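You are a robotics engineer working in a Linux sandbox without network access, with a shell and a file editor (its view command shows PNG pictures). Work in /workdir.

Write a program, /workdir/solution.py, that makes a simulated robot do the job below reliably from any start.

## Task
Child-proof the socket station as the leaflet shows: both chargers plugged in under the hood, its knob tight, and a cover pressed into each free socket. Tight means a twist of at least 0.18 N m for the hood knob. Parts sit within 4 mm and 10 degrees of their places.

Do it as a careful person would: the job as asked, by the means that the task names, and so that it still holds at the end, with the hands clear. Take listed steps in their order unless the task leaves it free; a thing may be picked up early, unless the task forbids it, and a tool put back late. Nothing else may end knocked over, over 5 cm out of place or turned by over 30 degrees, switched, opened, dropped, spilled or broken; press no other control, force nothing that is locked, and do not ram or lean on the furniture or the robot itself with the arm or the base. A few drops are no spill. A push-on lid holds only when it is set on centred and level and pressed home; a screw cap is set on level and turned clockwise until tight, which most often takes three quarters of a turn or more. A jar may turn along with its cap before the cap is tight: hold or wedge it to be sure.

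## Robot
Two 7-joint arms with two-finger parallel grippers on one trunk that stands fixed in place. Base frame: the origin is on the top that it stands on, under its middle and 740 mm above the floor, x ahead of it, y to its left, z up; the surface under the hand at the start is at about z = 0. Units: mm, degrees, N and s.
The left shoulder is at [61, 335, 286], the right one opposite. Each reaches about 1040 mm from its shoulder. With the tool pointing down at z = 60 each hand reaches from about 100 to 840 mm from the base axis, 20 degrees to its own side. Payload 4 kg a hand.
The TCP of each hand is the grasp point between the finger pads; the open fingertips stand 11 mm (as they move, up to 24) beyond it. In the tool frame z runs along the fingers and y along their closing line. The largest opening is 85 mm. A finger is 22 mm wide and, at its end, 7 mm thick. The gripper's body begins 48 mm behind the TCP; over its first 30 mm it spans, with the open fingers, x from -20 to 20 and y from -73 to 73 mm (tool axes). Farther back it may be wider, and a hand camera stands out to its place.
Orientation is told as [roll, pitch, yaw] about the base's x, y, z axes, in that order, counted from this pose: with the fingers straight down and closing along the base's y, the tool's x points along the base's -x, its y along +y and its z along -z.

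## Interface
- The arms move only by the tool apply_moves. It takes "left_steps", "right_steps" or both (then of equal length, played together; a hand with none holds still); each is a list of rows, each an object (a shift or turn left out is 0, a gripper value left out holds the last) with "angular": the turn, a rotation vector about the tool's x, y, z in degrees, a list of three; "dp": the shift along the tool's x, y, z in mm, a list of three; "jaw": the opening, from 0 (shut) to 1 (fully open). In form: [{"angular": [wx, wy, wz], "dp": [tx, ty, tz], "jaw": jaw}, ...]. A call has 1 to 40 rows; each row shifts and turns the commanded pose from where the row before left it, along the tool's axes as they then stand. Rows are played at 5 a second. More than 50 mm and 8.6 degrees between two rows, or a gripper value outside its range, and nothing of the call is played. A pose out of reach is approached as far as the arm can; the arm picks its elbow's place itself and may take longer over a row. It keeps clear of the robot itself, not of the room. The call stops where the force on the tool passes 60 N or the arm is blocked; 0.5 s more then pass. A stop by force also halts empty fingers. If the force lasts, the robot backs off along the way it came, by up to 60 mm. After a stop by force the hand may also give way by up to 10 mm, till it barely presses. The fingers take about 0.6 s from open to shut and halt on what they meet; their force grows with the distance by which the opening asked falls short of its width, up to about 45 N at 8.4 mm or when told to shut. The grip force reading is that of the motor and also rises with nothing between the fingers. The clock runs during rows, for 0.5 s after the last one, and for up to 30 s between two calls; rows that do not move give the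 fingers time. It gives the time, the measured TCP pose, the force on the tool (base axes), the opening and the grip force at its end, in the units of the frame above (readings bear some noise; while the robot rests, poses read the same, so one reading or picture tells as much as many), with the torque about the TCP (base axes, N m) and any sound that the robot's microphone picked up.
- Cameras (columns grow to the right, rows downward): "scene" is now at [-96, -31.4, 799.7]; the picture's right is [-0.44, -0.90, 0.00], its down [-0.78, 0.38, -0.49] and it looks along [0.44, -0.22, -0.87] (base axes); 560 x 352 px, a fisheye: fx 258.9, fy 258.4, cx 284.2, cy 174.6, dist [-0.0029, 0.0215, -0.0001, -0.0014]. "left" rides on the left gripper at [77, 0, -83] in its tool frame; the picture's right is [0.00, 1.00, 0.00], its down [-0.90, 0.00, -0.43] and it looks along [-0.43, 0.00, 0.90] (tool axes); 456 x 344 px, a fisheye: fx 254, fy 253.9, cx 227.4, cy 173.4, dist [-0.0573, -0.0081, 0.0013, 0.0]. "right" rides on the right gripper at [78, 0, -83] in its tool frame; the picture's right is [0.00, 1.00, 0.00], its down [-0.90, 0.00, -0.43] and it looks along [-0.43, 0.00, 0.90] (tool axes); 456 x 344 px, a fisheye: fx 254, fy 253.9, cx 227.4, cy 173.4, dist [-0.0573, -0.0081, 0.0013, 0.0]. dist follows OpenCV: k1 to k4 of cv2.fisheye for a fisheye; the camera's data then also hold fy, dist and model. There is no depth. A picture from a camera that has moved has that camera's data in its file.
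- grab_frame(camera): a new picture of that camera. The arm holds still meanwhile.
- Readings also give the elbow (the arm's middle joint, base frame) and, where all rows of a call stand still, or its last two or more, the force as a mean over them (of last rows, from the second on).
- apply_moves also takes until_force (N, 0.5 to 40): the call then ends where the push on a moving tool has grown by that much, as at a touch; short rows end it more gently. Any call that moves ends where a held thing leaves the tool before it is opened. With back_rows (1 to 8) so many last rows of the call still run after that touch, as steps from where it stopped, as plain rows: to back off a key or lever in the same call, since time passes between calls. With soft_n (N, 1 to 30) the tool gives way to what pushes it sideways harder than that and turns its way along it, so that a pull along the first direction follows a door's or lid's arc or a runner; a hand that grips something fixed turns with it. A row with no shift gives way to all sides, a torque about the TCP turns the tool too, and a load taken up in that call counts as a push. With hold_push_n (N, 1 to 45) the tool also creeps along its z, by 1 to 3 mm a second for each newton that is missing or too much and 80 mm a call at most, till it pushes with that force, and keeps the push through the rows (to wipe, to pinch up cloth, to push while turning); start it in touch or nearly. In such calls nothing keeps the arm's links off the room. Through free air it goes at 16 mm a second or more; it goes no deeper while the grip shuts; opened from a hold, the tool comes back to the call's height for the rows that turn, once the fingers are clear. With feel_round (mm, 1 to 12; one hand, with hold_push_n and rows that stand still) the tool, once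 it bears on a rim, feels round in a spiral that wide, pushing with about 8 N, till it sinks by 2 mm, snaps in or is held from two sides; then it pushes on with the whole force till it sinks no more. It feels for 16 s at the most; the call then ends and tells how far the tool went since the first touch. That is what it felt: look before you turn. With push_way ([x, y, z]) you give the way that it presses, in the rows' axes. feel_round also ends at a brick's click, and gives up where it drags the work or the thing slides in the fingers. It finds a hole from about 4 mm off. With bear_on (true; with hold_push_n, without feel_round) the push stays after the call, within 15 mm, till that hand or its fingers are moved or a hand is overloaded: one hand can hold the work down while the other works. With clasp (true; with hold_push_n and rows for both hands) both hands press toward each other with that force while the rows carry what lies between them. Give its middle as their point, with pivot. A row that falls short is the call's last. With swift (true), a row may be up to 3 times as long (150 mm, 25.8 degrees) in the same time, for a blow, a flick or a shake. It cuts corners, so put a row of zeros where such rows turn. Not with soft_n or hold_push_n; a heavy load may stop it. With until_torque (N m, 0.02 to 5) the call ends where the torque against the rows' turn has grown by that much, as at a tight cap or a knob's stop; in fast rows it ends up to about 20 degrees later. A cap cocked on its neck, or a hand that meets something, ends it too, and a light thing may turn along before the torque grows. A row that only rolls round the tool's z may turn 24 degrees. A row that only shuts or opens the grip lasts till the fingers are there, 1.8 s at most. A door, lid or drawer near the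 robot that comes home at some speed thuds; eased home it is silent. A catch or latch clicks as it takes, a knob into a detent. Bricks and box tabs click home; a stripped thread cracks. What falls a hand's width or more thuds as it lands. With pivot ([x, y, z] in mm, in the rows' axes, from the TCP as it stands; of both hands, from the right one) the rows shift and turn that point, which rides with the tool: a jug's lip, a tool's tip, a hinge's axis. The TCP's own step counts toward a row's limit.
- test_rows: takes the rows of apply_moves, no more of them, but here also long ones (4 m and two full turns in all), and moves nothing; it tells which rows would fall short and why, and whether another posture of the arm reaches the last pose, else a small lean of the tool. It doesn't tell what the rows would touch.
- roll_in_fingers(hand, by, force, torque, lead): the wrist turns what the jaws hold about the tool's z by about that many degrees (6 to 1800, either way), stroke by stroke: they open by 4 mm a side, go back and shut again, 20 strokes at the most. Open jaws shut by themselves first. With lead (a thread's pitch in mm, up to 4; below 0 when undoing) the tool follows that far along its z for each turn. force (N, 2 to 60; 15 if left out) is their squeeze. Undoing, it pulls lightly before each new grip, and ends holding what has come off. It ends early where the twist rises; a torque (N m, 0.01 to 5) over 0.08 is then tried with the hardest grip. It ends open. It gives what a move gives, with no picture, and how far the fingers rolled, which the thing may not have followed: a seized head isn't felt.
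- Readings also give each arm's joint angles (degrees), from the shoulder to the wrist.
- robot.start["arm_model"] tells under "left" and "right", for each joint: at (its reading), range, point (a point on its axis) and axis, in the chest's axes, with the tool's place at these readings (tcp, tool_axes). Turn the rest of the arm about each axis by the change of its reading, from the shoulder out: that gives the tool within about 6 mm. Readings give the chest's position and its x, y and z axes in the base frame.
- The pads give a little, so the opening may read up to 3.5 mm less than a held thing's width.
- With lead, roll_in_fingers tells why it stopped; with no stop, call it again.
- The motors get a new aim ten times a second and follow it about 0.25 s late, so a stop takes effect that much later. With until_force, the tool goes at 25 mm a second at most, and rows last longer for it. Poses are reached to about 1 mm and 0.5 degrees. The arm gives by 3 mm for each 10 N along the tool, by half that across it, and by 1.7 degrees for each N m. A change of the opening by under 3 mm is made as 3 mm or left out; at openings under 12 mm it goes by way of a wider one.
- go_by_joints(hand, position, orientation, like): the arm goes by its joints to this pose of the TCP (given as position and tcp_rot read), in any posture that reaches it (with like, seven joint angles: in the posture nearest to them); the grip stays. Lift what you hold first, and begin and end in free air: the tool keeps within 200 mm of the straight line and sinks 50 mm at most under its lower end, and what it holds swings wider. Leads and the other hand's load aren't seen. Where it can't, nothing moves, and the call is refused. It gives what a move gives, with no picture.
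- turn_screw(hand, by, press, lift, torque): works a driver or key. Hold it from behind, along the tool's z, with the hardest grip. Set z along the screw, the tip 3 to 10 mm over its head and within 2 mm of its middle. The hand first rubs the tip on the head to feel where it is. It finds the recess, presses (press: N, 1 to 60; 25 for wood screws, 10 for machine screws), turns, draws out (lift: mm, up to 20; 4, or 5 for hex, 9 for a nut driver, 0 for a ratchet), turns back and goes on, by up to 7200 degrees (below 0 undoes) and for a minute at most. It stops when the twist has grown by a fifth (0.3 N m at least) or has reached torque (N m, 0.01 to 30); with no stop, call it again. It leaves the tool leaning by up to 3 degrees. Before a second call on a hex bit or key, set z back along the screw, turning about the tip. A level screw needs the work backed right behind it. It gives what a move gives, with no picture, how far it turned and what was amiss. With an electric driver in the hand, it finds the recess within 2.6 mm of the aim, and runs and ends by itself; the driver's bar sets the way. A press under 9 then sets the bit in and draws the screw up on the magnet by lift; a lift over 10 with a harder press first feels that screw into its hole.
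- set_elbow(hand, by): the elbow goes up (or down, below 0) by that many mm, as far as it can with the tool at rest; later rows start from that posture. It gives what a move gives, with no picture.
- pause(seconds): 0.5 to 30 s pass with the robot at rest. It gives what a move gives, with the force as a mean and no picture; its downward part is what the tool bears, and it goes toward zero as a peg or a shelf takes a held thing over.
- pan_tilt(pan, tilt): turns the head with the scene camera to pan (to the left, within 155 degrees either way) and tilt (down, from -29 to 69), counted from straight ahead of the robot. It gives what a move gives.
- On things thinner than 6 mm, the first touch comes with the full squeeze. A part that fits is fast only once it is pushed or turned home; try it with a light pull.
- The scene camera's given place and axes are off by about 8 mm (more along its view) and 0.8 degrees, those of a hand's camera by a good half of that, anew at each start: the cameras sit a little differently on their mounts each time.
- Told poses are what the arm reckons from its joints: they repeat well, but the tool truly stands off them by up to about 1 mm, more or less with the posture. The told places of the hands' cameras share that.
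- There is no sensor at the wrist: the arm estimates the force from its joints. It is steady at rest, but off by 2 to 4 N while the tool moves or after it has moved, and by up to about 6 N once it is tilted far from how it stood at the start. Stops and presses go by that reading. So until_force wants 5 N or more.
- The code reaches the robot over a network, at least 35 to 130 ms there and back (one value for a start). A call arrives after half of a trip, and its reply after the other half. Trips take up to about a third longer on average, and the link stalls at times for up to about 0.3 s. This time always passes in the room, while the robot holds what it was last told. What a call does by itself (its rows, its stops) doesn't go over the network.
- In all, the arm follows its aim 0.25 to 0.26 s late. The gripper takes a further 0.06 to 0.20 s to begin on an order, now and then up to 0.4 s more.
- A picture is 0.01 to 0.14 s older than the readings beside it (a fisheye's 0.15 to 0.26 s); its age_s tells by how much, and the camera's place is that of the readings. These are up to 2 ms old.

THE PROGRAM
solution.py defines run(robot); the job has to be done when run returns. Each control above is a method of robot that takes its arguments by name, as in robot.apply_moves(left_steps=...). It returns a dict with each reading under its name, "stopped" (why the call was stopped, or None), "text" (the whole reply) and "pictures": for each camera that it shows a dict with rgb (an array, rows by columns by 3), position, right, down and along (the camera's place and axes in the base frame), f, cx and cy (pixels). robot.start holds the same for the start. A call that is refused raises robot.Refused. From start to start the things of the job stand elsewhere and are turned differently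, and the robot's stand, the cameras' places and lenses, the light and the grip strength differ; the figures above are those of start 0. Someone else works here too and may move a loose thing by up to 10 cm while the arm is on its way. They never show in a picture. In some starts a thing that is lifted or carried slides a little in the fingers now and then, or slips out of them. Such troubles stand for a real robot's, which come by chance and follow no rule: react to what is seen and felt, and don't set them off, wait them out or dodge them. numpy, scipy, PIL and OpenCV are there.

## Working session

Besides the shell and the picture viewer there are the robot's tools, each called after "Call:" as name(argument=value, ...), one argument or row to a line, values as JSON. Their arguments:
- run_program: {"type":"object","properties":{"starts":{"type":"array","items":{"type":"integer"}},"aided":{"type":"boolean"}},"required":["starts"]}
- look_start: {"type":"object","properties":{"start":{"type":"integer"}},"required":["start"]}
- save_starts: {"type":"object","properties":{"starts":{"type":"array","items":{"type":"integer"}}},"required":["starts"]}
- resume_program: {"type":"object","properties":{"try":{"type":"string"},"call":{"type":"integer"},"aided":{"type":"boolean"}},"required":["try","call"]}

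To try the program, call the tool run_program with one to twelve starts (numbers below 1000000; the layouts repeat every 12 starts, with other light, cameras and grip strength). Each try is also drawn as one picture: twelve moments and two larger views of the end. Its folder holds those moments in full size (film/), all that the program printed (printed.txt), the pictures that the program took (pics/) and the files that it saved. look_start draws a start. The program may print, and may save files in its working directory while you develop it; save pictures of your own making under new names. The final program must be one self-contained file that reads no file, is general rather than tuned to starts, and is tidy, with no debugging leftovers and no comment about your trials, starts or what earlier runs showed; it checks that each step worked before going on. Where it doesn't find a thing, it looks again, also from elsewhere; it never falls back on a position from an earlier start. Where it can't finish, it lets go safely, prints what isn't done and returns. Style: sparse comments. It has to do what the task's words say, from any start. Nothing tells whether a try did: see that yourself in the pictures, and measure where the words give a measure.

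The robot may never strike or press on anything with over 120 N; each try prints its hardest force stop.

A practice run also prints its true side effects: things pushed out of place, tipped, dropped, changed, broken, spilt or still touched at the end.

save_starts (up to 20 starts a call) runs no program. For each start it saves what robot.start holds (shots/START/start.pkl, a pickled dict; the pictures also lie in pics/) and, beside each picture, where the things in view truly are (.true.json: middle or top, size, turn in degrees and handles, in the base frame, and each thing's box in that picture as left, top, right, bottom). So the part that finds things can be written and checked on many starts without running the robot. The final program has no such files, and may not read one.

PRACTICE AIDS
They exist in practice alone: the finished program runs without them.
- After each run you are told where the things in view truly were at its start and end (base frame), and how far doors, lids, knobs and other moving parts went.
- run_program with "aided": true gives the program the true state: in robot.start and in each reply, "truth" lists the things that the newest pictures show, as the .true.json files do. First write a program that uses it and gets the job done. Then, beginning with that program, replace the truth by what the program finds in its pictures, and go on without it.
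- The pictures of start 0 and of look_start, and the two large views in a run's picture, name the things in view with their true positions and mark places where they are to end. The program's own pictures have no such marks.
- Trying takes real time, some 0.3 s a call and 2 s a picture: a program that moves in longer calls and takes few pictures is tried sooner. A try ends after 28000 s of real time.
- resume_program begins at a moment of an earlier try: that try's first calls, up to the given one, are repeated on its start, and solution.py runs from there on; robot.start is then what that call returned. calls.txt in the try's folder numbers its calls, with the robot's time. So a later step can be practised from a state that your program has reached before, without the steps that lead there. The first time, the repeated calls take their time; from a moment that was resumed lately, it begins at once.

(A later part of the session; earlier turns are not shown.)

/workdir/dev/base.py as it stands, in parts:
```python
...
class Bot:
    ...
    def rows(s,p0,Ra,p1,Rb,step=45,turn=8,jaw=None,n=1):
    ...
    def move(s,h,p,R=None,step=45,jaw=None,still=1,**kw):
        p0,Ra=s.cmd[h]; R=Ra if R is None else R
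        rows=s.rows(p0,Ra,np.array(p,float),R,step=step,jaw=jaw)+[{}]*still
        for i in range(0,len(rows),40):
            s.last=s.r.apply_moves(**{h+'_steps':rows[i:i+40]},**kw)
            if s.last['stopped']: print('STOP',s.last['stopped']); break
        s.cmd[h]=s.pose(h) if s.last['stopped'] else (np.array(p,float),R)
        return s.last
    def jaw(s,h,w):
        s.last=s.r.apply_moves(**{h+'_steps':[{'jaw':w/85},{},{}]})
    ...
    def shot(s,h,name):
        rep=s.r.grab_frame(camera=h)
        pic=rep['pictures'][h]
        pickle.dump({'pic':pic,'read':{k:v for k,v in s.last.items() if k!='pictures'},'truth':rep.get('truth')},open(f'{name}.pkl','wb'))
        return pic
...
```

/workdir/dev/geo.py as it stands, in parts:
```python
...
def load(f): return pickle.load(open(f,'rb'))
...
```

View /workdir/dev/v1.png

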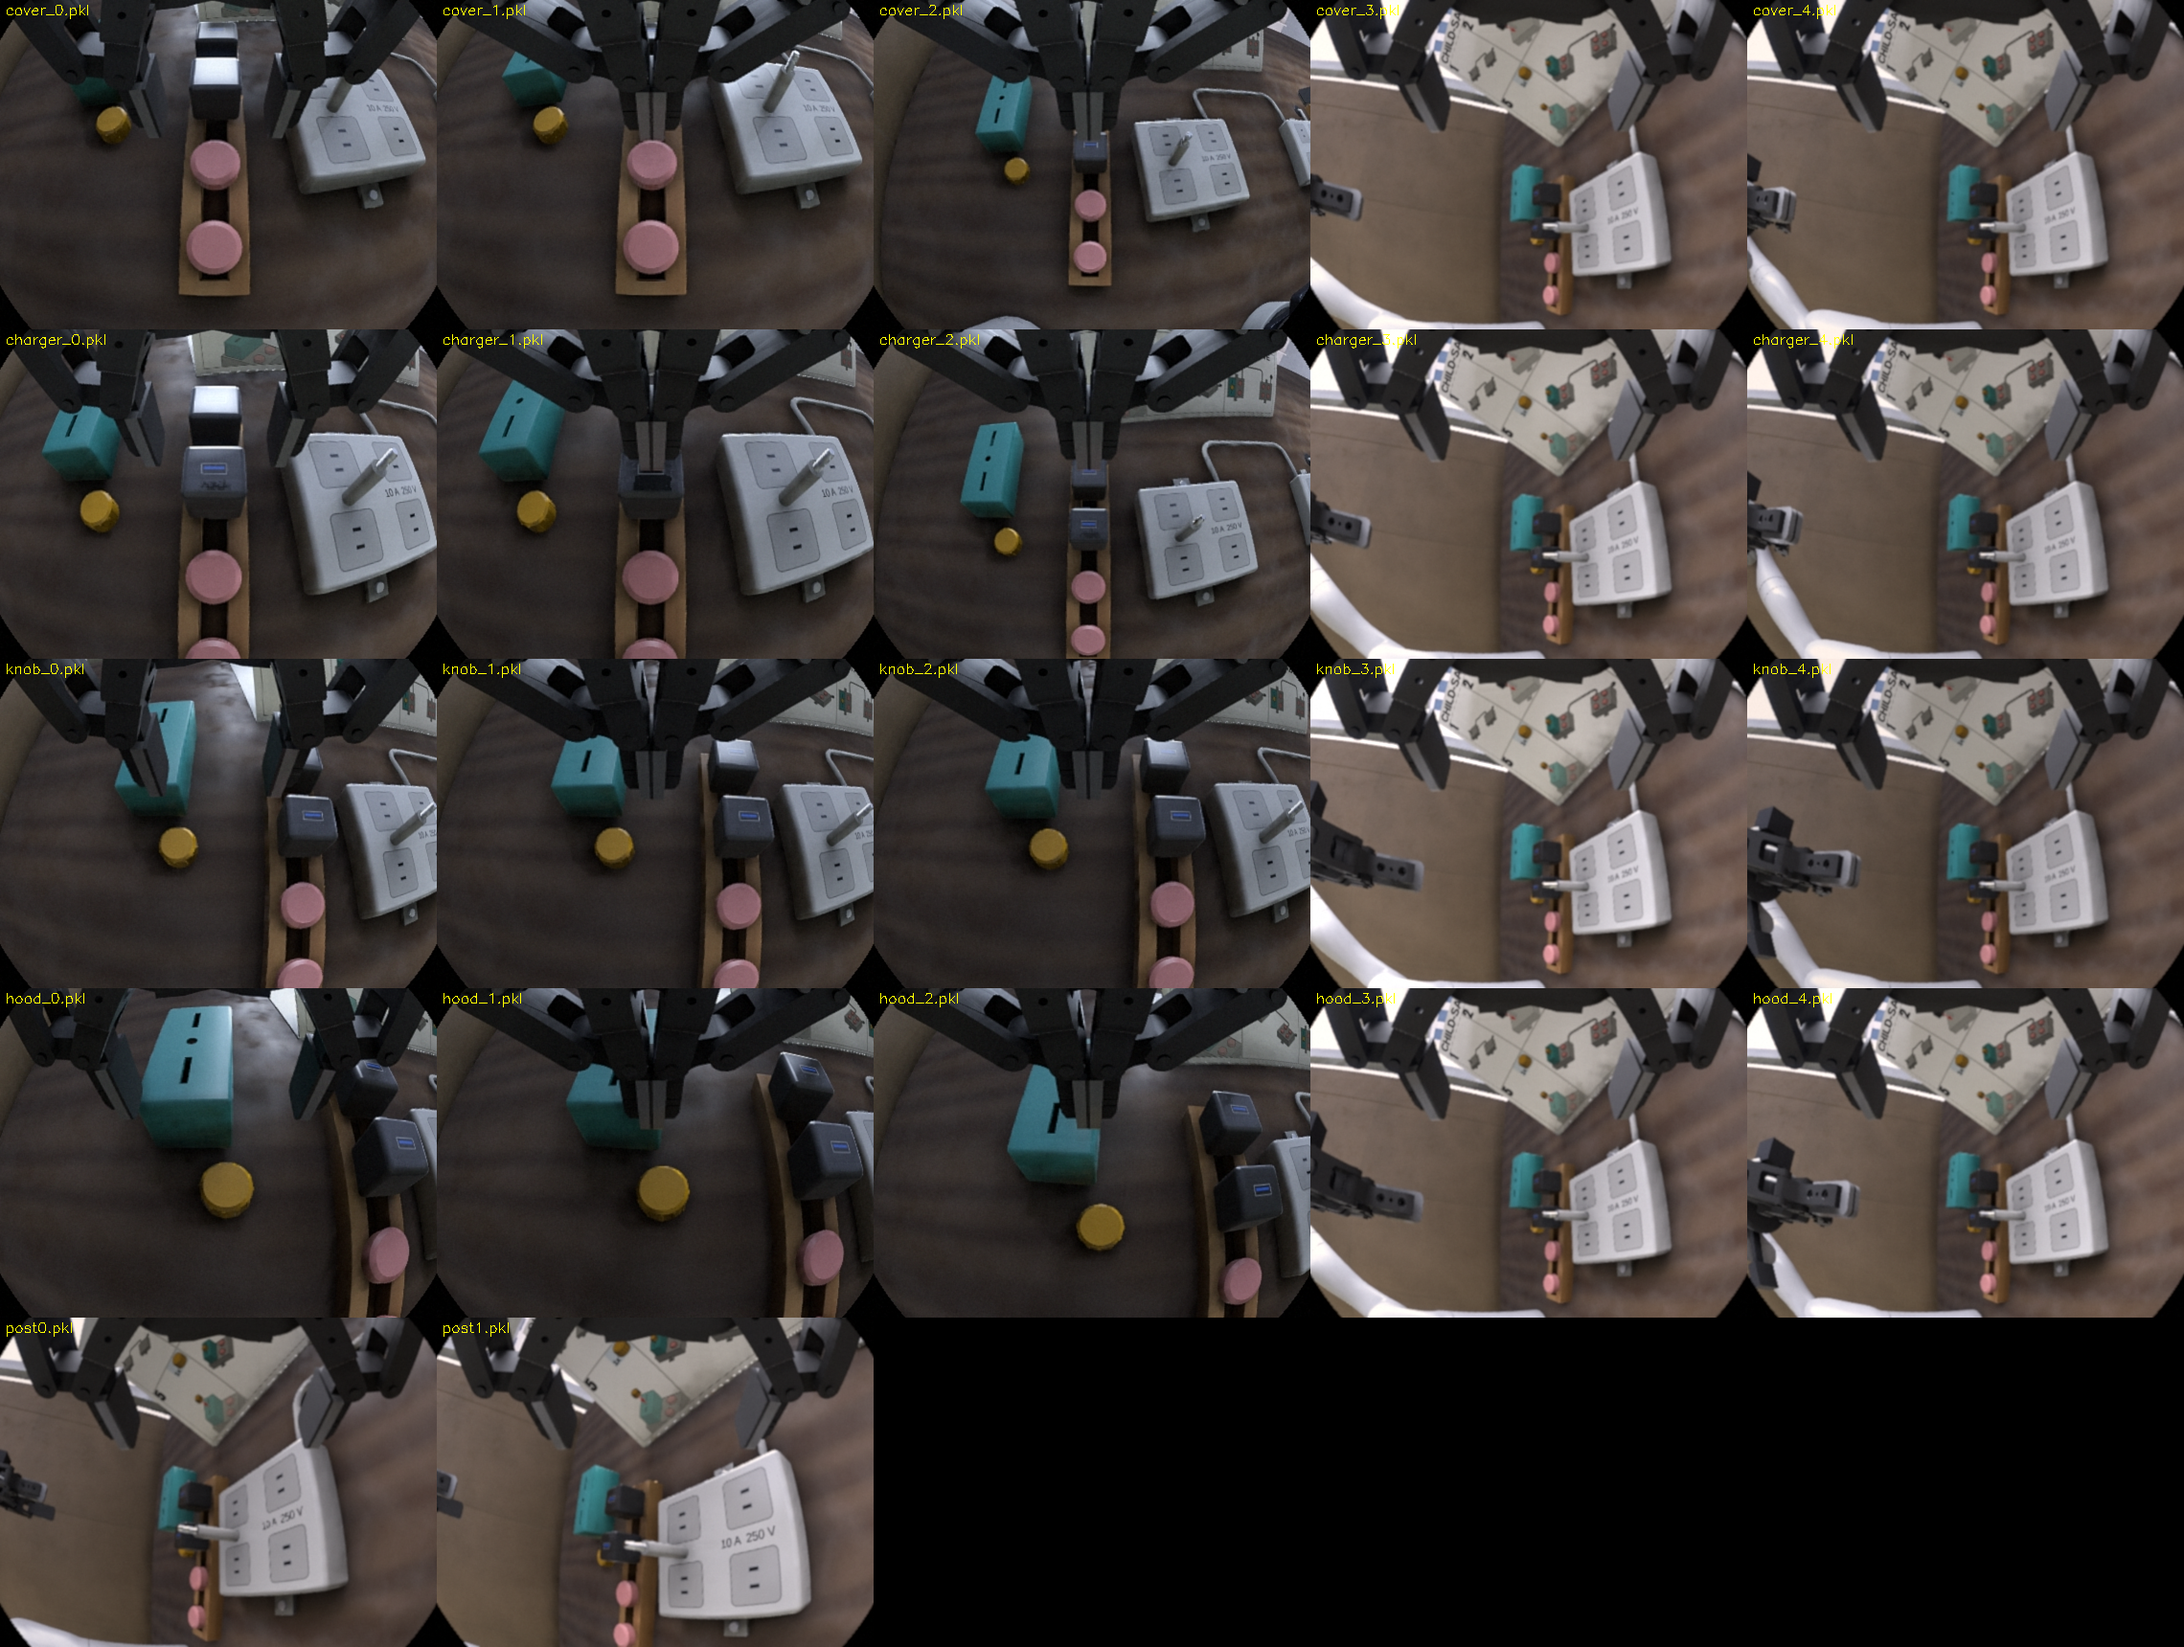

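```bash
cd /workdir; cat > dev/kin.py <<'E'
import numpy as np, pickle
from scipy.spatial.transform import Rotation as Rot
R0=np.diag([-1.,1,-1])
def rpy(r,p,y): return Rot.from_euler('xyz',[r,p,y],degrees=True).as_matrix()@R0
def axang(a,t):
    K=np.array([[0,-a[2],a[1]],[a[2],0,-a[0]],[-a[1],a[0],0]]); t=np.radians(t)
    return np.eye(3)+np.sin(t)*K+(1-np.cos(t))*K@K
class Kin:
    def __init__(s,start,h):
        m=start['arm_model'][h]; C=np.array(start['chest axes']).T; c=np.array(start['chest position'])
        s.q0=np.array(m['at']); s.lim=np.array(m['range']); s.pt=np.array(m['point'])@C.T+c
        s.ax=np.array(m['axis'])@C.T; s.ax/=np.linalg.norm(s.ax,axis=1)[:,None]
        s.tcp=C@m['tcp']+c; s.R=C@np.array(m['tool_axes']).T
    def fk(s,q):
        R=np.eye(3);t=np.zeros(3);P=[];A=[]
        for i in range(7):
            P.append(R@s.pt[i]+t);A.append(R@s.ax[i])
            M=axang(s.ax[i],q[i]-s.q0[i]); t=t+R@(s.pt[i]-M@s.pt[i]); R=R@M
        return R@s.tcp+t,R@s.R,np.array(P),np.array(A)
E
cat > dev/k1.py <<'E'
import sys; sys.path.insert(0,'dev')
from kin import *; import glob
np.set_printoptions(precision=1,suppress=True,linewidth=170)
st=pickle.load(open('shots/1/start.pkl','rb'))
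for h in('left','right'):
    k=Kin(st,h)
    p,R,P,A=k.fk(np.zeros(7)); print(p,R,P,A,sep='\n')
    for f in sorted(glob.glob(f'runs/004_start1/{h}?.pkl')):
        r=pickle.load(open(f,'rb'))['read']; p,R,P,A=k.fk(r[h+'_joint angles'])
        print(p-r[h+'_position'],np.degrees(Rot.from_matrix(R.T@rpy(*r[h+'_tcp_rot'])).as_rotvec()),P[3]-r[h+'_elbow'])
k=Kin(st,'left')
for q in ([-57.2, 35.8, -117.4, 128.4, 19.4, 36.8, 112.9],[-40.2, 45.7, -118.1, 126.0, 42.3, 47.3, 85.9],[-43.7, 44.5, -89.4, 138.6, 57.9, 58.2, 97.8],[-38.2, 46.6, -67.4, 143.8, 76.2, 45.2, 89.8],[-81.1, 28.8, -109.0, 121.2, 28.8, 71.5, 139.4]):
    print(k.fk(q)[2][3])
for s in range(12):
    d=pickle.load(open(f'shots/{s}/start.pkl','rb')); print(s,d['chest position'],d['left_joint angles'],d['right_joint angles'],d['pictures']['left']['f'],d['pictures']['right']['f'],d['pictures']['left']['dist'],d['pictures']['left']['rgb'].shape)
E
python3 dev/k1.py
```

```text
[  60.   328.7 1330.5]
[[-1. -0.  0.]
 [ 0. -1. -0.]
 [ 0. -0.  1.]]
[[  59.9  330.2  157.5]
 [  59.9  335.6  285.8]
 [  59.9  341.9  496.3]
 [  59.9  335.5  706.6]
 [  59.9  329.1  915. ]
 [  59.9  328.9 1021. ]
 [  60.   328.7 1188.4]]
[[ 0.  0. -1.]
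 [ 0.  1.  0.]
 [ 0. -0.  1.]
 [ 0.  1.  0.]
 [-0. -0.  1.]
 [ 0.  1.  0.]
 [ 0. -0.  1.]]
[ 0.1 -0.2  0.2] [-0.   0.1 -0.1] [ 0.1  0.2 -0.4]
[-0.6  0.3 -0.4] [ 0.  -0.1 -0. ] [-0.5  0.3 -0.2]
[-0.6  0.3 -0.3] [0.1 0.  0. ] [0.1 0.5 0.2]
[-0.1  0.1  0.1] [-0.  -0.1  0. ] [-0.3  0.5 -0.6]
[-0.2  0.2  0.3] [-0.   0.  -0.1] [ 0.2 -0.2 -0.3]
[-0.5  0.1 -0.1] [-0. -0. -0.] [ 0.1 -0.3  0.5]
[0.3 0.  0.2] [-0.1 -0.  -0. ] [-0.3  0.6 -0.4]
[-0.   0.3  0.3] [-0.  0.  0.] [ 0.1 -0.4 -0.1]
[-0.2  0.7 -0.1] [ 0.  0. -0.] [-0.3  0.1 -0.1]
[0.  0.3 0.2] [0.  0.  0.1] [-0.5 -0.2 -0.5]
[  59.7 -328.5 1330.5]
[[-1. -0. -0.]
 [ 0. -1.  0.]
 [-0.  0.  1.]]
[[  59.7 -329.8  157.5]
 [  59.7 -335.2  285.8]
 [  59.6 -341.6  496.2]
 [  59.7 -335.2  706.6]
 [  59.6 -328.8  915. ]
 [  59.6 -328.6 1021. ]
 [  59.7 -328.4 1188.5]]
[[ 0.  0.  1.]
 [ 0.  1.  0.]
 [ 0. -0. -1.]
 [ 0.  1. -0.]
 [ 0. -0. -1.]
 [ 0.  1. -0.]
 [ 0. -0. -1.]]
[-0.  -0.2  0.1] [-0.  -0.  -0.2] [-0.1  0.3  0.2]
[-0.3  0.3  0.2] [-0.  -0.1 -0.1] [-0.7  0.7  0.2]
[-0.4 -0.8 -0.1] [-0. -0. -0.] [-0.4 -0.1  0.1]
[-0.1 -0.5  0.1] [-0.  -0.  -0.1] [-0.7  0.1  0.3]
[ 0.  -0.3  0.3] [-0.  -0.  -0.1] [-0.1 -0.6  0.1]
[-0.4 -0.1  0. ] [ 0.1 -0.   0.1] [-0.4  0.7 -0.4]
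[ 0.  -0.2  0.3] [ 0.  -0.  -0.1] [-0.9 -0.4  0.1]
[-0.4 -0.1  0. ] [ 0.  0. -0.] [-0.7 -0.1  0.7]
[-0.3  0.  -0.1] [-0.1 -0.  -0.1] [-0.3  0.3  0.1]
[-0.4 -0.1  0. ] [ 0.1 -0.1 -0.1] [-1.  -0.2 -0. ]
[178.5 541.1 630.4]
[277.5 533.2 583.7]
[261.9 539.2 590.4]
[291.3 524.  579.2]
[ 76.9 527.4 657.4]
0 [-0.0, -0.0, 285.8] [11.2, 6.9, -26.3, 88.0, 3.0, 85.8, 142.5] [-32.4, 20.9, -74.6, 83.2, 20.2, 90.9, 139.2] 254.0 254.0 [-0.1 -0.   0.   0. ] (344, 456, 3)
1 [-0.2, 0.2, 285.8] [-11.3, 18.0, -48.7, 82.4, 13.5, 85.6, 143.0] [-9.0, 19.6, -45.6, 90.2, 14.2, 76.2, 141.6] 254.0 254.0 [-0.1 -0.   0.   0. ] (344, 456, 3)
2 [-0.1, 0.0, 285.7] [-22.0, 23.2, -47.1, 86.4, 17.2, 77.9, 153.6] [-0.9, 20.6, -40.8, 81.8, 13.4, 82.4, 140.1] 254.0 254.0 [-0.1 -0.   0.   0. ] (344, 456, 3)
3 [0.1, -0.0, 285.8] [-16.7, 28.0, -49.6, 82.1, 21.4, 79.6, 146.6] [-2.4, 19.5, -39.3, 86.8, 12.5, 77.9, 142.1] 254.0 254.0 [-0.1 -0.   0.   0. ] (344, 456, 3)
4 [0.0, 0.2, 285.7] [-34.5, 18.7, -69.4, 93.9, 17.8, 79.7, 142.9] [-21.6, 19.6, -60.5, 87.2, 17.3, 83.0, 140.6] 254.0 254.0 [-0.1 -0.   0.   0. ] (344, 456, 3)
5 [-0.0, -0.1, 285.8] [25.0, 12.4, -17.8, 84.7, 3.8, 83.5, 137.3] [-29.5, 33.2, -68.0, 86.9, 31.0, 80.7, 139.8] 254.0 254.0 [-0.1 -0.   0.   0. ] (344, 456, 3)
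6 [-0.1, -0.0, 285.7] [-5.0, 22.8, -44.7, 90.6, 16.5, 73.5, 137.8] [-35.1, 20.1, -73.9, 88.9, 19.5, 85.6, 140.6] 254.0 254.0 [-0.1 -0.   0.   0. ] (344, 456, 3)
7 [0.0, 0.0, 285.8] [6.2, 21.9, -34.4, 80.3, 12.3, 81.5, 139.5] [-22.1, 32.2, -59.9, 84.3, 28.0, 79.5, 140.9] 254.0 254.0 [-0.1 -0.   0.   0. ] (344, 456, 3)
8 [0.0, -0.1, 285.7] [-3.4, 18.7, -37.5, 92.2, 11.7, 73.1, 144.0] [-6.5, 19.8, -44.0, 87.6, 13.9, 78.2, 141.3] 254.0 254.0 [-0.1 -0.   0.   0. ] (344, 456, 3)
9 [0.1, -0.1, 285.9] [-2.0, 18.5, -37.3, 87.5, 11.4, 77.9, 143.7] [-27.4, 17.7, -62.9, 89.0, 15.7, 82.9, 143.6] 254.0 254.0 [-0.1 -0.   0.   0. ] (344, 456, 3)
10 [0.2, -0.0, 285.7] [-4.6, 12.1, -32.3, 86.1, 6.7, 83.7, 152.0] [-14.3, 16.3, -49.3, 82.3, 12.2, 87.0, 145.3] 254.0 254.0 [-0.1 -0.   0.   0. ] (344, 456, 3)
11 [-0.1, -0.1, 285.8] [-15.2, 10.6, -38.4, 97.7, 6.9, 74.0, 155.4] [21.5, 10.5, -19.3, 87.7, 3.5, 82.3, 139.1] 254.0 254.0 [-0.1 -0.   0.   0. ] (344, 456, 3)
```

View /workdir/runs/005_start1/film.png

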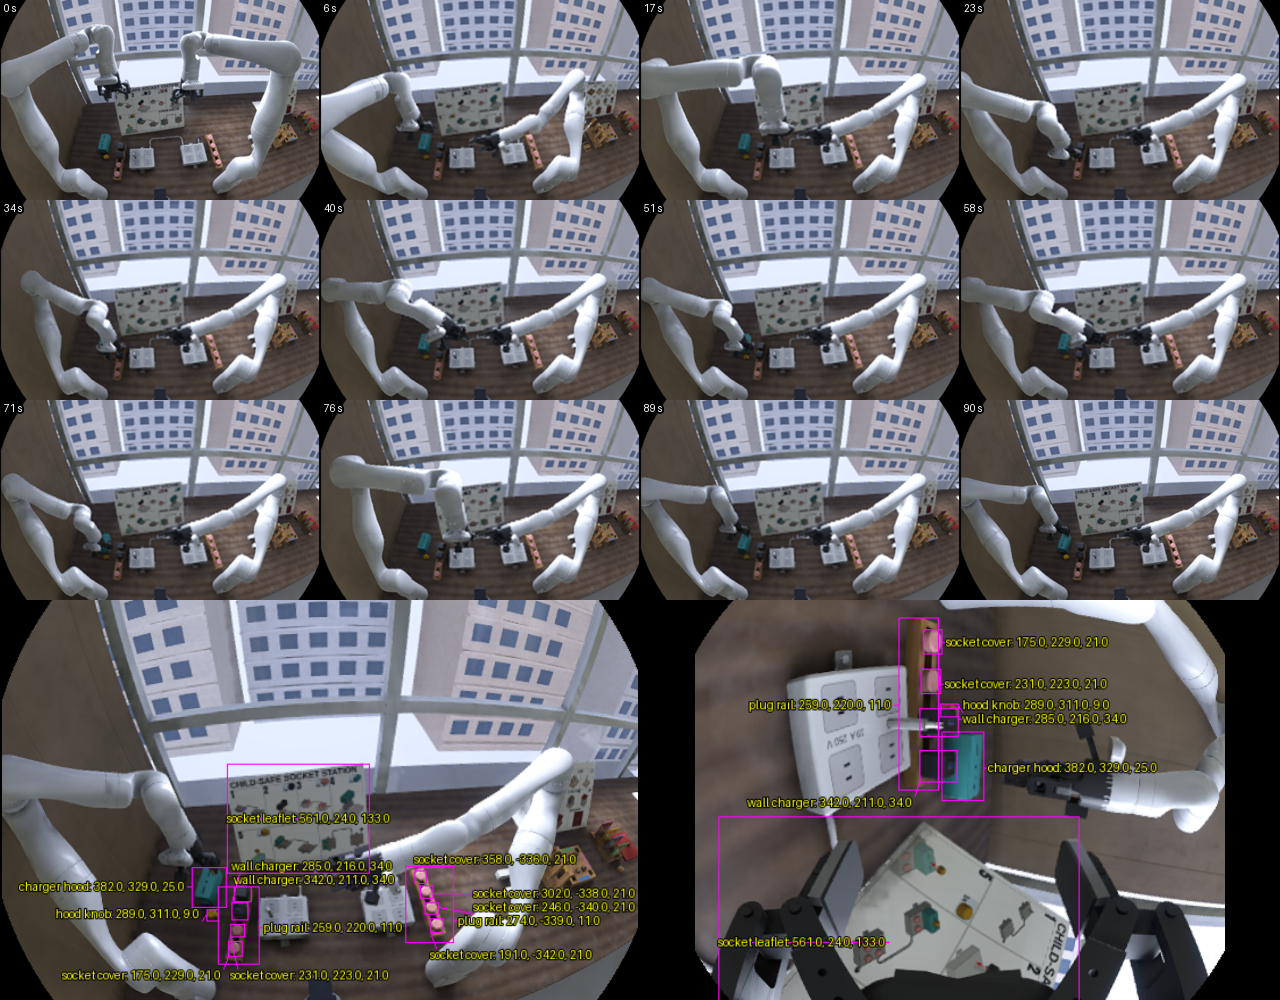

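```bash
cd /workdir; cat >> dev/kin.py <<'E'
    def ik(s,p,R,j3=0.,q=None):
        w=p-R[:,2]*309.5-s.fk0()[1]; sg=s.sg
        if q is None:
            d=min(np.linalg.norm(w),730); e=np.degrees(np.arccos(np.clip((d*d-421**2-314**2)/(2*421*314),-1,1)))
            a=np.degrees(np.arctan2(np.hypot(w[0],w[1]),w[2])-np.arctan2(314*np.sin(np.radians(e)),421+314*np.cos(np.radians(e))))
            az=np.degrees(np.arctan2(w[1],w[0])); yaw=np.degrees(np.arctan2(-R[1,0],-R[0,0]))
            q=np.array([sg*az,a,j3,e,0,180-a-e,(sg*(yaw-az))%360-180])
        q=np.array(q,float); q[2]=j3; idx=[0,1,3,4,5,6]
        for it in range(40):
            t,M,P,A=s.fk(q)
            err=np.r_[p-t,300*Rot.from_matrix(R@M.T).as_rotvec()]
            if np.abs(err).max()<0.05: break
            J=np.vstack([np.cross(A,t-P).T,300*A.T])[:,idx]
            dq=np.degrees(np.linalg.solve(J.T@J+25*np.eye(6),J.T@err))
            q[idx]+=dq*min(1,20/np.abs(dq).max())
        return (q+180)%360-180,np.abs(err).max()
    def fk0(s):
        _,_,P,A=s.fk(np.zeros(7)); s.sg=np.sign(A[0,2]); return P
E
cat dev/base.py dev/kin.py > solution.py; cat >> solution.py <<'E'
def run(robot):
    np.set_printoptions(precision=1,suppress=True,linewidth=170)
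    b=Bot(robot); K={h:Kin(robot.start,h) for h in('left','right')}
    def pr(tag,h):
        r=b.last; print(tag,r['time'],r[h+'_position'],r[h+'_tcp_rot'],r[h+'_joint angles'],r[h+'_elbow'],r['stopped'] or '')
    def test(h,p,R):
        t=robot.test_rows(**{h+'_steps':b.rows(*b.cmd[h],np.array(p,float),R)}); print('TEST',p,{k:v for k,v in t.items()})
    def jgo(h,p,e,j3=0):
        q,err=K[h].ik(np.array(p,float),rpy(*e),j3); print('like',q,err)
        try:
            b.last=robot.go_by_joints(hand=h,position=list(p),orientation=list(e),like=q.tolist()); b.cmd[h]=(np.array(p,float),rpy(*e)); pr('jgo',h)
            print([l for l in b.last['text'].split('\n') if not any(l.startswith(k) for k in('left_','right_','time','chest','head'))])
        except robot.Refused as x: print('REF',x)
    test('left',[280,110,100],rpy(0,0,0))
    test('left',[231,223,47],rpy(0,0,0))
    test('right',[231,223,47],rpy(0,0,0))
    jgo('left',[400,330,420],[0,0,180])
    b.last=robot.pause(seconds=2); pr('pause','left')
    jgo('right',[350,-100,300],[0,0,0])
    test('right',[231,223,47],rpy(0,0,0))
    test('right',[150,290,40],rpy(0,0,0))
    test('right',[350,330,60],rpy(0,0,0))
    for p in ([300,0,200],[270,100,200],[231,223,200],[231,223,120],[231,223,200],[270,100,200],[300,0,200],[350,-100,300],[400,-330,400]):
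        b.move('right',p,rpy(0,0,0 if p[1]>-300 else -60)); pr('mv','right')
    b.last=robot.set_elbow(hand='right',by=200); pr('elbow','right')
    jgo('left',[350,100,300],[0,0,0])
    for p in ([300,0,200],[270,-100,200],[231,-223,200],[231,-223,120],[200,-340,120],[200,-340,200],[270,-100,200],[300,0,200],[350,100,300]):
        b.move('left',p,rpy(0,0,0)); pr('mv','left')
    b.last=robot.set_elbow(hand='left',by=200); pr('elbow','left')
    for y in (45,90,135,180):
        b.move('left',[350,100,300],rpy(0,0,y)); pr('mv','left')
    for p in ([380,330,250],[380,330,130],[380,330,250],[300,100,200],[380,330,250],[300,100,200],[380,330,250]):
        b.move('left',p,rpy(0,0,180)); pr('mv','left')
E
```

```text
(no output)
```

Call:
run_program(
  starts=[1],
)

```text
start 1: the program ran to its end; ended at 69 s after 41 calls; force stops 0; side effects: none; picture: runs/006_start1/film.png
truly, at the start (base frame, mm): charger hood middle [379.0, 328.0, 25.0], turned -95.0 degrees; wall charger middle [342.0, 212.0, 34.0], turned -96.0 degrees; wall charger middle [287.0, 218.0, 34.0], turned -96.0 degrees; socket cover middle [231.0, 223.0, 21.0], turned -96.0 degrees; socket cover middle [175.0, 229.0, 21.0], turned -96.0 degrees; socket cover middle [358.0, -336.0, 21.0], turned -88.0 degrees; socket cover middle [302.0, -338.0, 21.0], turned -88.0 degrees; socket cover middle [246.0, -340.0, 21.0], turned -88.0 degrees; socket cover middle [191.0, -342.0, 21.0], turned -88.0 degrees; hood knob middle [289.0, 311.0, 9.0], turned 172.0 degrees; socket leaflet middle [561.0, 24.0, 133.0], turned -85.0 degrees; plug rail middle [274.0, -339.0, 11.0], turned -88.0 degrees; plug rail middle [259.0, 221.0, 11.0], turned -96.0 degrees
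truly, at the end (base frame, mm): charger hood middle [379.0, 328.0, 25.0], turned -95.0 degrees; wall charger middle [342.0, 212.0, 34.0], turned -96.0 degrees; wall charger middle [287.0, 218.0, 34.0], turned -96.0 degrees; socket cover middle [231.0, 223.0, 21.0], turned -96.0 degrees; socket cover middle [175.0, 229.0, 21.0], turned -96.0 degrees; socket cover middle [358.0, -336.0, 21.0], turned -88.0 degrees; socket cover middle [302.0, -338.0, 21.0], turned -88.0 degrees; socket cover middle [246.0, -340.0, 21.0], turned -88.0 degrees; socket cover middle [191.0, -342.0, 21.0], turned -88.0 degrees; hood knob middle [289.0, 311.0, 9.0], turned 172.0 degrees; plug rail middle [259.0, 221.0, 11.0], turned -96.0 degrees; plug rail middle [274.0, -339.0, 11.0], turned -88.0 degrees; socket leaflet middle [561.0, 24.0, 133.0], turned -85.0 degrees
35.3 [350.2, 100.0, 299.9] [0.0, 0.1, 0.0] [33.6, 9.7, -5.4, 97.2, 0.9, 73.1, 140.8] [122.0, 295.2, 701.1] 
[]
mv 36.8 [300.0, -0.3, 199.3] [0.1, 0.1, 0.0] [48.5, 20.6, -7.1, 102.7, 2.9, 57.0, 123.3] [161.0, 223.0, 679.9] 
mv 38.2 [269.6, -99.4, 199.5] [0.1, 0.1, 0.0] [59.2, 28.8, -7.1, 89.2, 3.8, 62.3, 112.8] [167.9, 159.0, 655.0] 
mv 39.7 [230.7, -223.3, 200.3] [0.0, 0.1, 0.0] [68.7, 41.8, -8.1, 65.3, 5.5, 73.2, 103.6] [166.9, 71.2, 600.0] 
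mv 40.8 [230.8, -222.6, 120.4] [0.0, 0.1, 0.0] [69.1, 46.2, -6.8, 72.3, 5.4, 61.8, 103.6] [173.0, 49.1, 577.8] 
mv 42.0 [208.0, -309.1, 119.4] [0.1, 0.1, 0.0] [74.4, 57.6, -6.8, 48.1, 5.9, 74.7, 100.3] [161.0, -10.1, 512.0] 
mv 43.1 [207.6, -309.5, 201.0] [-0.1, 0.0, 0.0] [74.6, 54.7, -7.5, 39.1, 6.1, 86.3, 100.7] [156.1, 1.1, 529.2] 
mv 45.1 [278.4, -68.7, 200.1] [-0.1, 0.1, 0.0] [56.0, 25.9, -7.3, 94.0, 3.5, 60.3, 115.6] [167.2, 181.0, 665.0] 
mv 46.5 [308.4, 30.9, 199.8] [-0.1, 0.1, 0.0] [44.2, 18.2, -7.5, 106.2, 2.7, 55.7, 127.1] [157.1, 243.0, 685.9] 
mv 48.0 [357.9, 131.1, 300.3] [-0.1, 0.1, 0.1] [30.0, 8.1, -4.0, 99.2, 0.5, 72.8, 145.9] [112.9, 305.2, 703.1] 
elbow 48.9 [357.9, 130.6, 299.9] [0.0, 0.1, 0.0] [30.1, 8.1, -4.0, 99.1, 0.5, 72.8, 145.8] [114.1, 305.2, 701.9] 
mv 50.8 [357.9, 130.4, 299.6] [0.2, 0.1, 45.0] [33.0, 8.1, -0.6, 99.2, 0.0, 72.9, 101.4] [113.0, 302.1, 701.9] 
mv 52.8 [358.3, 131.0, 300.2] [-0.1, -0.1, 90.2] [39.8, 7.8, 7.2, 99.4, -0.9, 72.8, 57.4] [107.8, 297.0, 702.9] 
mv 54.7 [358.3, 130.8, 300.1] [0.1, -0.1, 134.9] [42.4, 7.9, 10.4, 99.4, -1.5, 72.9, 13.4] [107.0, 294.2, 702.0] 
mv 56.6 [358.5, 131.0, 299.9] [0.2, -0.1, 179.9] [45.1, 7.8, 13.6, 99.6, -2.1, 72.8, -30.8] [105.1, 292.0, 702.9] 
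mv 58.6 [388.5, 361.1, 250.2] [0.2, -0.1, 179.8] [19.1, 6.9, 28.0, 111.0, -3.8, 63.1, 10.6] [113.2, 318.0, 703.1] 
mv 59.9 [387.8, 360.5, 130.4] [0.1, -0.2, 179.8] [16.8, 19.5, 28.3, 123.5, -14.3, 40.2, 21.4] [199.1, 295.1, 681.1] 
mv 61.3 [388.0, 360.5, 249.8] [0.1, 0.0, 179.8] [21.6, 6.9, 30.6, 111.2, -4.1, 62.9, 10.9] [112.0, 316.1, 703.0] 
mv 63.2 [308.1, 130.4, 200.4] [-0.1, -0.1, 179.8] [47.9, 9.3, 10.7, 118.2, -2.1, 52.8, -35.9] [110.1, 282.0, 701.0] 
mv 65.3 [388.0, 361.0, 249.9] [0.0, -0.1, 179.9] [23.3, 7.0, 32.5, 111.2, -4.2, 63.0, 11.1] [112.9, 314.1, 703.0] 
mv 67.3 [307.9, 130.7, 200.2] [-0.1, -0.1, 179.8] [49.5, 9.3, 12.5, 118.4, -2.5, 52.7, -35.4] [109.0, 281.1, 700.9] 
mv 69.2 [388.3, 360.8, 249.7] [0.1, -0.1, 179.9] [19.9, 6.9, 28.7, 111.1, -3.8, 63.0, 10.5] [112.9, 317.7, 702.9]
```

```bash
cd /workdir; D=$(ls -d runs/* | tail -1); cat $D/printed.txt | cut -c1-1500 | head -40
```

```text
TEST [280, 110, 100] {'stopped': None, 'text': 'every row is in reach', 'every row is in reach': '', 'pictures': {}}
TEST [231, 223, 47] {'stopped': None, 'text': 'left hand would fall short: row 9 (row 9: joint 4 at its end (1 is at the shoulder); short by 30.0 mm and 0.0 degrees; no clear posture reaches the last pose from here; it does with the tool turned by [-11.0, 11.0, 0.0] degrees about the base axes)', 'left hand would fall short': 'row 9 (row 9: joint 4 at its end (1 is at the shoulder); short by 30.0 mm and 0.0 degrees; no clear posture reaches the last pose from here; it does with the tool turned by [-11.0, 11.0, 0.0] degrees about the base axes)', 'pictures': {}}
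TEST [231, 223, 47] {'stopped': None, 'text': 'every row is in reach', 'every row is in reach': '', 'pictures': {}}
like [-0.2  3.6  0.  82.  -0.  94.3  0.2] 2.446497070657146e-05
jgo 8.0 [400.1, 330.3, 420.4] [-0.1, -0.1, 179.9] [-3.3, 3.8, -3.4, 81.8, 0.3, 94.5, 0.0] [87.1, 337.0, 706.3] 
[]
pause 10.6 [400.1, 330.2, 420.2] [-0.1, -0.1, 179.8] [-3.3, 3.8, -3.4, 81.8, 0.3, 94.5, 0.0] [87.1, 337.0, 706.3] 
like [ 38.2   9.5   0.   97.4   0.   73.1 141.9] 3.331555312948188e-05
jgo 13.3 [350.0, -99.8, 299.9] [-0.2, 0.0, -0.2] [36.2, 9.6, -2.5, 97.3, 0.6, 73.2, 140.9] [120.0, -293.2, 701.0] 
[]
TEST [231, 223, 47] {'stopped': None, 'text': 'every row is in reach', 'every row is in reach': '', 'pictures': {}}
TEST [150, 290, 40] {'stopped': None, 'text': 'right hand would fall short: row 11, 12 (row 11: the arm would meet the other arm; short by 12.0 mm and 0.0 degrees; no clear posture reaches the last pose from here; it does with the tool turned by [0.0, 30.0, 0.0] degrees about the base axes)', 'right hand would fall short': 'row 11, 12 (row 11: the arm would meet the other arm; short by 12.0 mm and 0.0 degrees; no clear posture reaches the last pose from here; it does with the tool turned by [0.0, 30.0, 0.0] degrees about the base axes)', 'pictures': {}}
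TEST [350, 330, 60] {'stopped': None, 'text': 'right hand would fall short: row 10, 11 (row 10: the arm would meet the other arm; short by 45.0 mm and 0.0 degrees; another posture of the arm reaches the last pose)', 'right hand would fall short': 'row 10, 11 (row 10: the arm would meet the other arm; short by 45.0 mm and 0.0 degrees; another posture of the arm reaches the last pose)', 'pictures': {}}
mv 15.0 [299.7, 0.3, 199.6] [-0.2, 0.0, -0.2] [48.1, 20.6, -7.8, 102.6, 3.4, 57.2, 122.5] [162.1, -224.1, 680.0] 
mv 16.4 [269.7, 100.6, 199.3] [-0.1, 0.0, 0.1] [59.1, 28.9, -7.4, 89.0, 4.1, 62.5, 112.6] [169.0, -158.9, 654.1] 
mv 17.7 [230.8, 223.2, 199.9] [-0.1, 0.0, 0.2] [69.5, 41.8, -6.6, 65.2, 4.6, 73.3, 104.4] [162.8, -69.9, 600.0] 
mv 18.9 [230.7, 222.7, 119.7] [-0.1, 0.0, 0.1] [69.0, 46.3, -7.1, 72.3, 5.8, 61.9, 103.4] [174.1, -48.1, 577.0] 
mv 20.0 [231.3, 222.7, 200.4] [0.0, 0.0, 0.1] [69.5, 41.6, -6.5, 65.5, 4.5, 73.1, 104.5] [163.0, -71.0, 601.0] 
mv 21.4 [269.3, 99.7, 199.7] [0.0, 0.0, 0.1] [58.3, 28.8, -8.5, 89.2, 4.6, 62.3, 112.3] [171.0, -160.9, 655.0] 
mv 22.7 [300.2, -0.1, 199.9] [0.0, 0.0, 0.1] [48.5, 20.4, -7.0, 102.8, 2.9, 57.0, 123.5] [161.1, -224.1, 680.9] 
mv 24.3 [350.2, -100.6, 300.4] [0.0, 0.0, 0.1] [34.4, 9.6, -4.4, 97.3, 0.7, 73.2, 141.2] [119.9, -294.9, 700.9] 
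mv 26.6 [400.3, -330.6, 400.0] [0.1, 0.1, -60.1] [13.0, 3.2, 14.5, 86.2, -0.9, 90.7, 121.4] [84.9, -330.1, 705.9] 
elbow 27.5 [400.3, -330.2, 399.8] [0.1, 0.0, -60.0] [13.1, 3.2, 14.4, 86.3, -0.8, 90.6, 121.3] [84.9, -330.1, 705.9] 
like [ 38.2   9.5   0.   97.4  -0.   73.1 141.8] 3.580853185620424e-05
jgo 35.3 [350.2, 100.0, 299.9] [0.0, 0.1, 0.0] [33.6, 9.7, -5.4, 97.2, 0.9, 73.1, 140.8] [122.0, 295.2, 701.1] 
[]
mv 36.8 [300.0, -0.3, 199.3] [0.1, 0.1, 0.0] [48.5, 20.6, -7.1, 102.7, 2.9, 57.0, 123.3] [161.0, 223.0, 679.9] 
mv 38.2 [269.6, -99.4, 199.5] [0.1, 0.1, 0.0] [59.2, 28.8, -7.1, 89.2, 3.8, 62.3, 112.8] [167.9, 159.0, 655.0] 
mv 39.7 [230.7, -223.3, 200.3] [0.0, 0.1, 0.0] [68.7, 41.8, -8.1, 65.3, 5.5, 73.2, 103.6] [166.9, 71.2, 600.0] 
mv 40.8 [230.8, -222.6, 120.4] [0.0, 0.1, 0.0] [69.1, 46.2, -6.8, 72.3, 5.4, 61.8, 103.6] [173.0, 49.1, 577.8] 
mv 42.0 [208.0, -309.1, 119.4] [0.1, 0.1, 0.0] [74.4, 57.6, -6.8, 48.1, 5.9, 74.7, 100.3] [161.0, -10.1, 512.0] 
mv 43.1 [207.6, -309.5, 201.0] [-0.1, 0.0, 0.0] [74.6, 54.7, -7.5, 39.1, 6.1, 86.3, 100.7] [156.1, 1.1, 529.2] 
mv 45.1 [278.4, -68.7, 200.1] [-0.1, 0.1, 0.0] [56.0, 25.9, -7.3, 94.0, 3.5, 60.3, 115.6] [167.2, 181.0, 665.0] 
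mv 46.5 [308.4, 30.9, 199.8] [-0.1, 0.1, 0.0] [44.2, 18.2, -7.5, 106.2, 2.7, 55.7, 127.1] [157.1, 243.0, 685.9] 
mv 48.0 [357.9, 131.1, 300.3] [-0.1, 0.1, 0.1] [30.0, 8.1, -4.0, 99.2, 0.5, 72.8, 145.9] [112.9, 305.2, 703.1] 
elbow 48.9 [357.9, 130.6, 299.9] [0.0, 0.1, 0.0] [30.1, 8.1, -4.0, 99.1, 0.5, 72.8, 145.8] [114.1, 305.2, 701.9] 
mv 50.8 [357.9, 130.4, 299.6] [0.2, 0.1, 45.0] [33.0, 8.1, -0.6, 99.2, 0.0, 72.9, 101.4] [113.0, 302.1, 701.9] 
mv 52.8 [358.3, 131.0, 300.2] [-0.1, -0.1, 90.2] [39.8, 7.8, 7.2, 99.4, -0.9, 72.8, 57.4] [107.8, 297.0, 702.9] 
mv 54.7 [358.3, 130.8, 300.1] [0.1, -0.1, 134.9] [42.4, 7.9, 10.4, 99.4, -1.5, 72.9, 13.4] [107.0, 294.2, 702.0] 
mv 56.6 [358.5, 131.0, 299.9] [0.2, -0.1, 179.9] [45.1, 7.8, 13.6, 99.6, -2.1, 72.8, -30.8] [105.1, 292.0, 702.9] 
```

```bash
cd /workdir; cat >> dev/kin.py <<'E'
    def track(s,q,p1,R1):
        q=np.array(q,float); p0,Ra,_,_=s.fk(q); rv=Rot.from_matrix(R1@Ra.T).as_rotvec()
        n=int(max(1,np.linalg.norm(p1-p0)/25,np.degrees(np.linalg.norm(rv))/6))+1; out=[]
        for i in range(1,n+1):
            p=p0+(p1-p0)*i/n; R=Rot.from_rotvec(rv*i/n).as_matrix()@Ra
            for it in range(2):
                t,M,P,A=s.fk(q)
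                err=np.r_[p-t,300*Rot.from_matrix(R@M.T).as_rotvec()]
                J=np.vstack([np.cross(A,t-P).T,300*A.T])
                q=q+np.degrees(J.T@np.linalg.solve(J@J.T+25*np.eye(6),err))
            out.append((q,P))
        return out
E
cat > dev/k2.py <<'E'
import sys; sys.path.insert(0,'dev')
from kin import *; import glob
np.set_printoptions(precision=1,suppress=True,linewidth=170)
st=pickle.load(open('shots/1/start.pkl','rb'))
k=Kin(st,'right'); q=[36.2, 9.6, -2.5, 97.3, 0.6, 73.2, 140.9]
for p in ([300,0,200],[270,100,200],[231,223,200],[231,223,120],[231,223,200],[270,100,200],[300,0,200],[350,-100,300],[400,-330,400]):
    q,P=k.track(q,np.array(p,float),rpy(0,0,0 if p[1]>-300 else -60))[-1]; print(q,P[3])
print('hold')
q=[48.5, 20.4, -7.0, 102.8, 2.9, 57.0, 123.5]
for p,e in (([330,-20,250],(0,0,0)),([330,0,250],(55,0,0)),([330,0,250],(55,0,-40))):
    q,P=k.track(q,np.array(p,float),rpy(*e))[-1]; print(q,P[3],P[5])
k=Kin(st,'left'); 
print('left'); q=[33.6, 9.7, -5.4, 97.2, 0.9, 73.1, 140.8]
for p,e in (([350,100,300],(0,0,90)),([350,100,300],(0,0,179)),([380,330,250],(0,0,179))):
    q,P=k.track(q,np.array(p,float),rpy(*e))[-1]; print(q,P[3],P[5])
for yaw in (90,179):
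  q,_=k.ik(np.array([400,330,420.]),rpy(0,0,yaw))
  for p,a in (([370,150,250],-60),([370,130,215],-80)):
    R=Rot.from_euler('x',a,degrees=True).as_matrix()@rpy(0,0,yaw)
    q,P=k.track(q,np.array(p,float),R)[-1]; print(yaw,q,P[3],P[5])
E
python3 dev/k2.py
```

```text
[ 48.7  20.4  -6.8 102.8   2.8  57.  123.5] [ 159.9 -224.   680.6]
[ 58.9  28.8  -7.5  89.1   4.1  62.4 112.7] [ 168.6 -159.9  655.1]
[ 69.2  41.7  -7.1  65.4   4.9  73.1 104.1] [163.8 -70.8 600.7]
[ 69.2  46.2  -6.7  72.3   5.5  61.8 103.6] [172.4 -48.4 577.7]
[ 69.2  41.7  -7.1  65.4   4.9  73.1 104.1] [164.  -70.8 600.7]
[ 58.8  28.8  -7.7  89.1   4.2  62.4 112.6] [ 168.9 -160.   655. ]
[ 48.4  20.4  -7.1 102.8   3.   57.  123.3] [ 160.5 -224.2  680.5]
[ 35.3   9.6  -3.4  97.3   0.6  73.1 141.2] [ 119.2 -294.3  700.9]
[ 15.3   3.2  16.8  86.2  -0.9  90.7 121.5] [  84.8 -328.8  705.9]
hold
[ 44.1  17.4  -6.1  96.8   2.   65.9 129.3] [ 153.1 -247.   687.7] [329.8 -20.5 559.6]
[  3.6  16.1 -14.4 131.6 -79.9  48.7 228.4] [ 171.7 -328.6  691.4] [ 328.5 -254.8  429.1]
[  33.6    4.4  -18.9  148.1 -186.    27.4  275.2] [  85.5 -319.8  705.7] [ 165.8 -197.1  427.5]
left
[42.   9.4  4.5 97.5 -0.8 73.1 52.7] [115.  287.8 700.9] [350.2 100.2 609.5]
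[ 50.1   9.3  14.2  97.8  -2.4  73.2 -34.5] [108.9 280.1 700.8] [350.1 100.2 609.5]
[ 26.7   5.5  29.7 112.7  -3.   62.6   5.2] [100.4 316.6 704.5] [379.1 330.3 559.6]
90 [-14.9  22.5   1.5 126.7 -61.2  72.7 149.1] [210.8 375.9 676. ] [367.5 418.8 406.8]
90 [-21.1  45.4  -3.  129.5 -69.9  79.7 174.4] [336.6 443.4 581.9] [368.1 435.3 269.2]
179 [-14.9  22.5   1.5 126.7 -61.2  72.7  60.2] [210.8 375.9 676. ] [367.4 418.8 406.8]
179 [-21.1  45.4  -3.  129.5 -69.9  79.7  85.4] [336.7 443.5 581.9] [368.1 435.3 269.1]
```

```bash
cd /workdir; cat dev/base.py dev/kin.py > solution.py; cat >> solution.py <<'E'
def run(robot):
    np.set_printoptions(precision=1,suppress=True,linewidth=170)
    b=Bot(robot); K={h:Kin(robot.start,h) for h in('left','right')}
    def jgo(h,p,e,j3=0):
        q,err=K[h].ik(np.array(p,float),rpy(*e),j3)
        b.last=robot.go_by_joints(hand=h,position=list(p),orientation=list(e),like=q.tolist()); b.cmd[h]=(np.array(p,float),rpy(*e))
    def mv(h,p,R,**kw):
        t=robot.test_rows(**{h+'_steps':b.rows(*b.cmd[h],np.array(p,float),R)})
        if 'every row' not in t['text']: print(p,t['text']); raise SystemExit
        b.move(h,p,R,**kw)
    jgo('left',[420,400,450],[0,0,180])
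    jgo('right',[350,-100,300],[0,0,0])
    RV=Rot.from_euler('x',-80,degrees=True).as_matrix()@rpy(0,0,180)
    def show(name):
        mv('right',[420,-60,310],rpy(0,0,0))
        mv('left',[400,150,330],rpy(-40,0,0)@np.diag([-1,-1,1.]))
        mv('left',[345,20,255],RV); b.pr('view'); b.shot('left',name+'_3')
        mv('right',[420,-60,330],rpy(35,0,0)); b.shot('left',name+'_4')
        mv('right',[420,-60,310],rpy(0,0,-60)); b.shot('left',name+'_5')
        mv('right',[420,-60,310],rpy(0,0,0))
        mv('left',[400,150,330],rpy(-40,0,0)@np.diag([-1,-1,1.]))
        mv('left',[420,400,450],rpy(0,0,180))
    for name,p,yaw,w in (('cover',[231,223,47],-6,50),('charger',[287,218,55],-6,52),('knob',[289,311,27],0,50)):
        R=rpy(0,0,yaw)
        mv('right',[p[0],p[1],150],R,jaw=w/85)
        mv('right',p,R,step=20); b.pr('down','right')
        b.shot('right',name+'_0')
        b.jaw('right',0); b.pr('grip','right')
        b.shot('right',name+'_1')
        mv('right',[p[0],p[1],150],R,step=20); b.pr('up','right')
        b.shot('right',name+'_2')
        show(name)
        mv('right',[p[0],p[1],150],R)
        mv('right',np.add(p,[0,0,0.5]),R,step=15); b.pr('back','right')
        b.jaw('right',w)
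        mv('right',[p[0],p[1],150],R)
    mv('right',[350,-100,300],rpy(0,0,0))
    p=[379,328,50]; R=rpy(0,0,175); name='hood'
    mv('left',[p[0],p[1],150],R,jaw=75/85); mv('left',p,R,step=20); b.shot('left',name+'_0')
    b.jaw('left',0); b.pr('grip'); b.shot('left',name+'_1')
    mv('left',[p[0],p[1],200],R,step=20); b.shot('left',name+'_2')
    mv('right',[420,-150,300],rpy(0,0,-90));mv('right',[420,-150,300],rpy(0,0,-179))
    mv('left',[420,80,350],rpy(0,0,180))
    mv('right',[345,-40,255],Rot.from_euler('x',80,degrees=True).as_matrix()@rpy(0,0,180)); b.shot('right',name+'_3')
    mv('left',[420,80,350],rpy(-45,0,0)@np.diag([-1,-1,1.])); b.shot('right',name+'_4')
E
```

```text
(no output)
```

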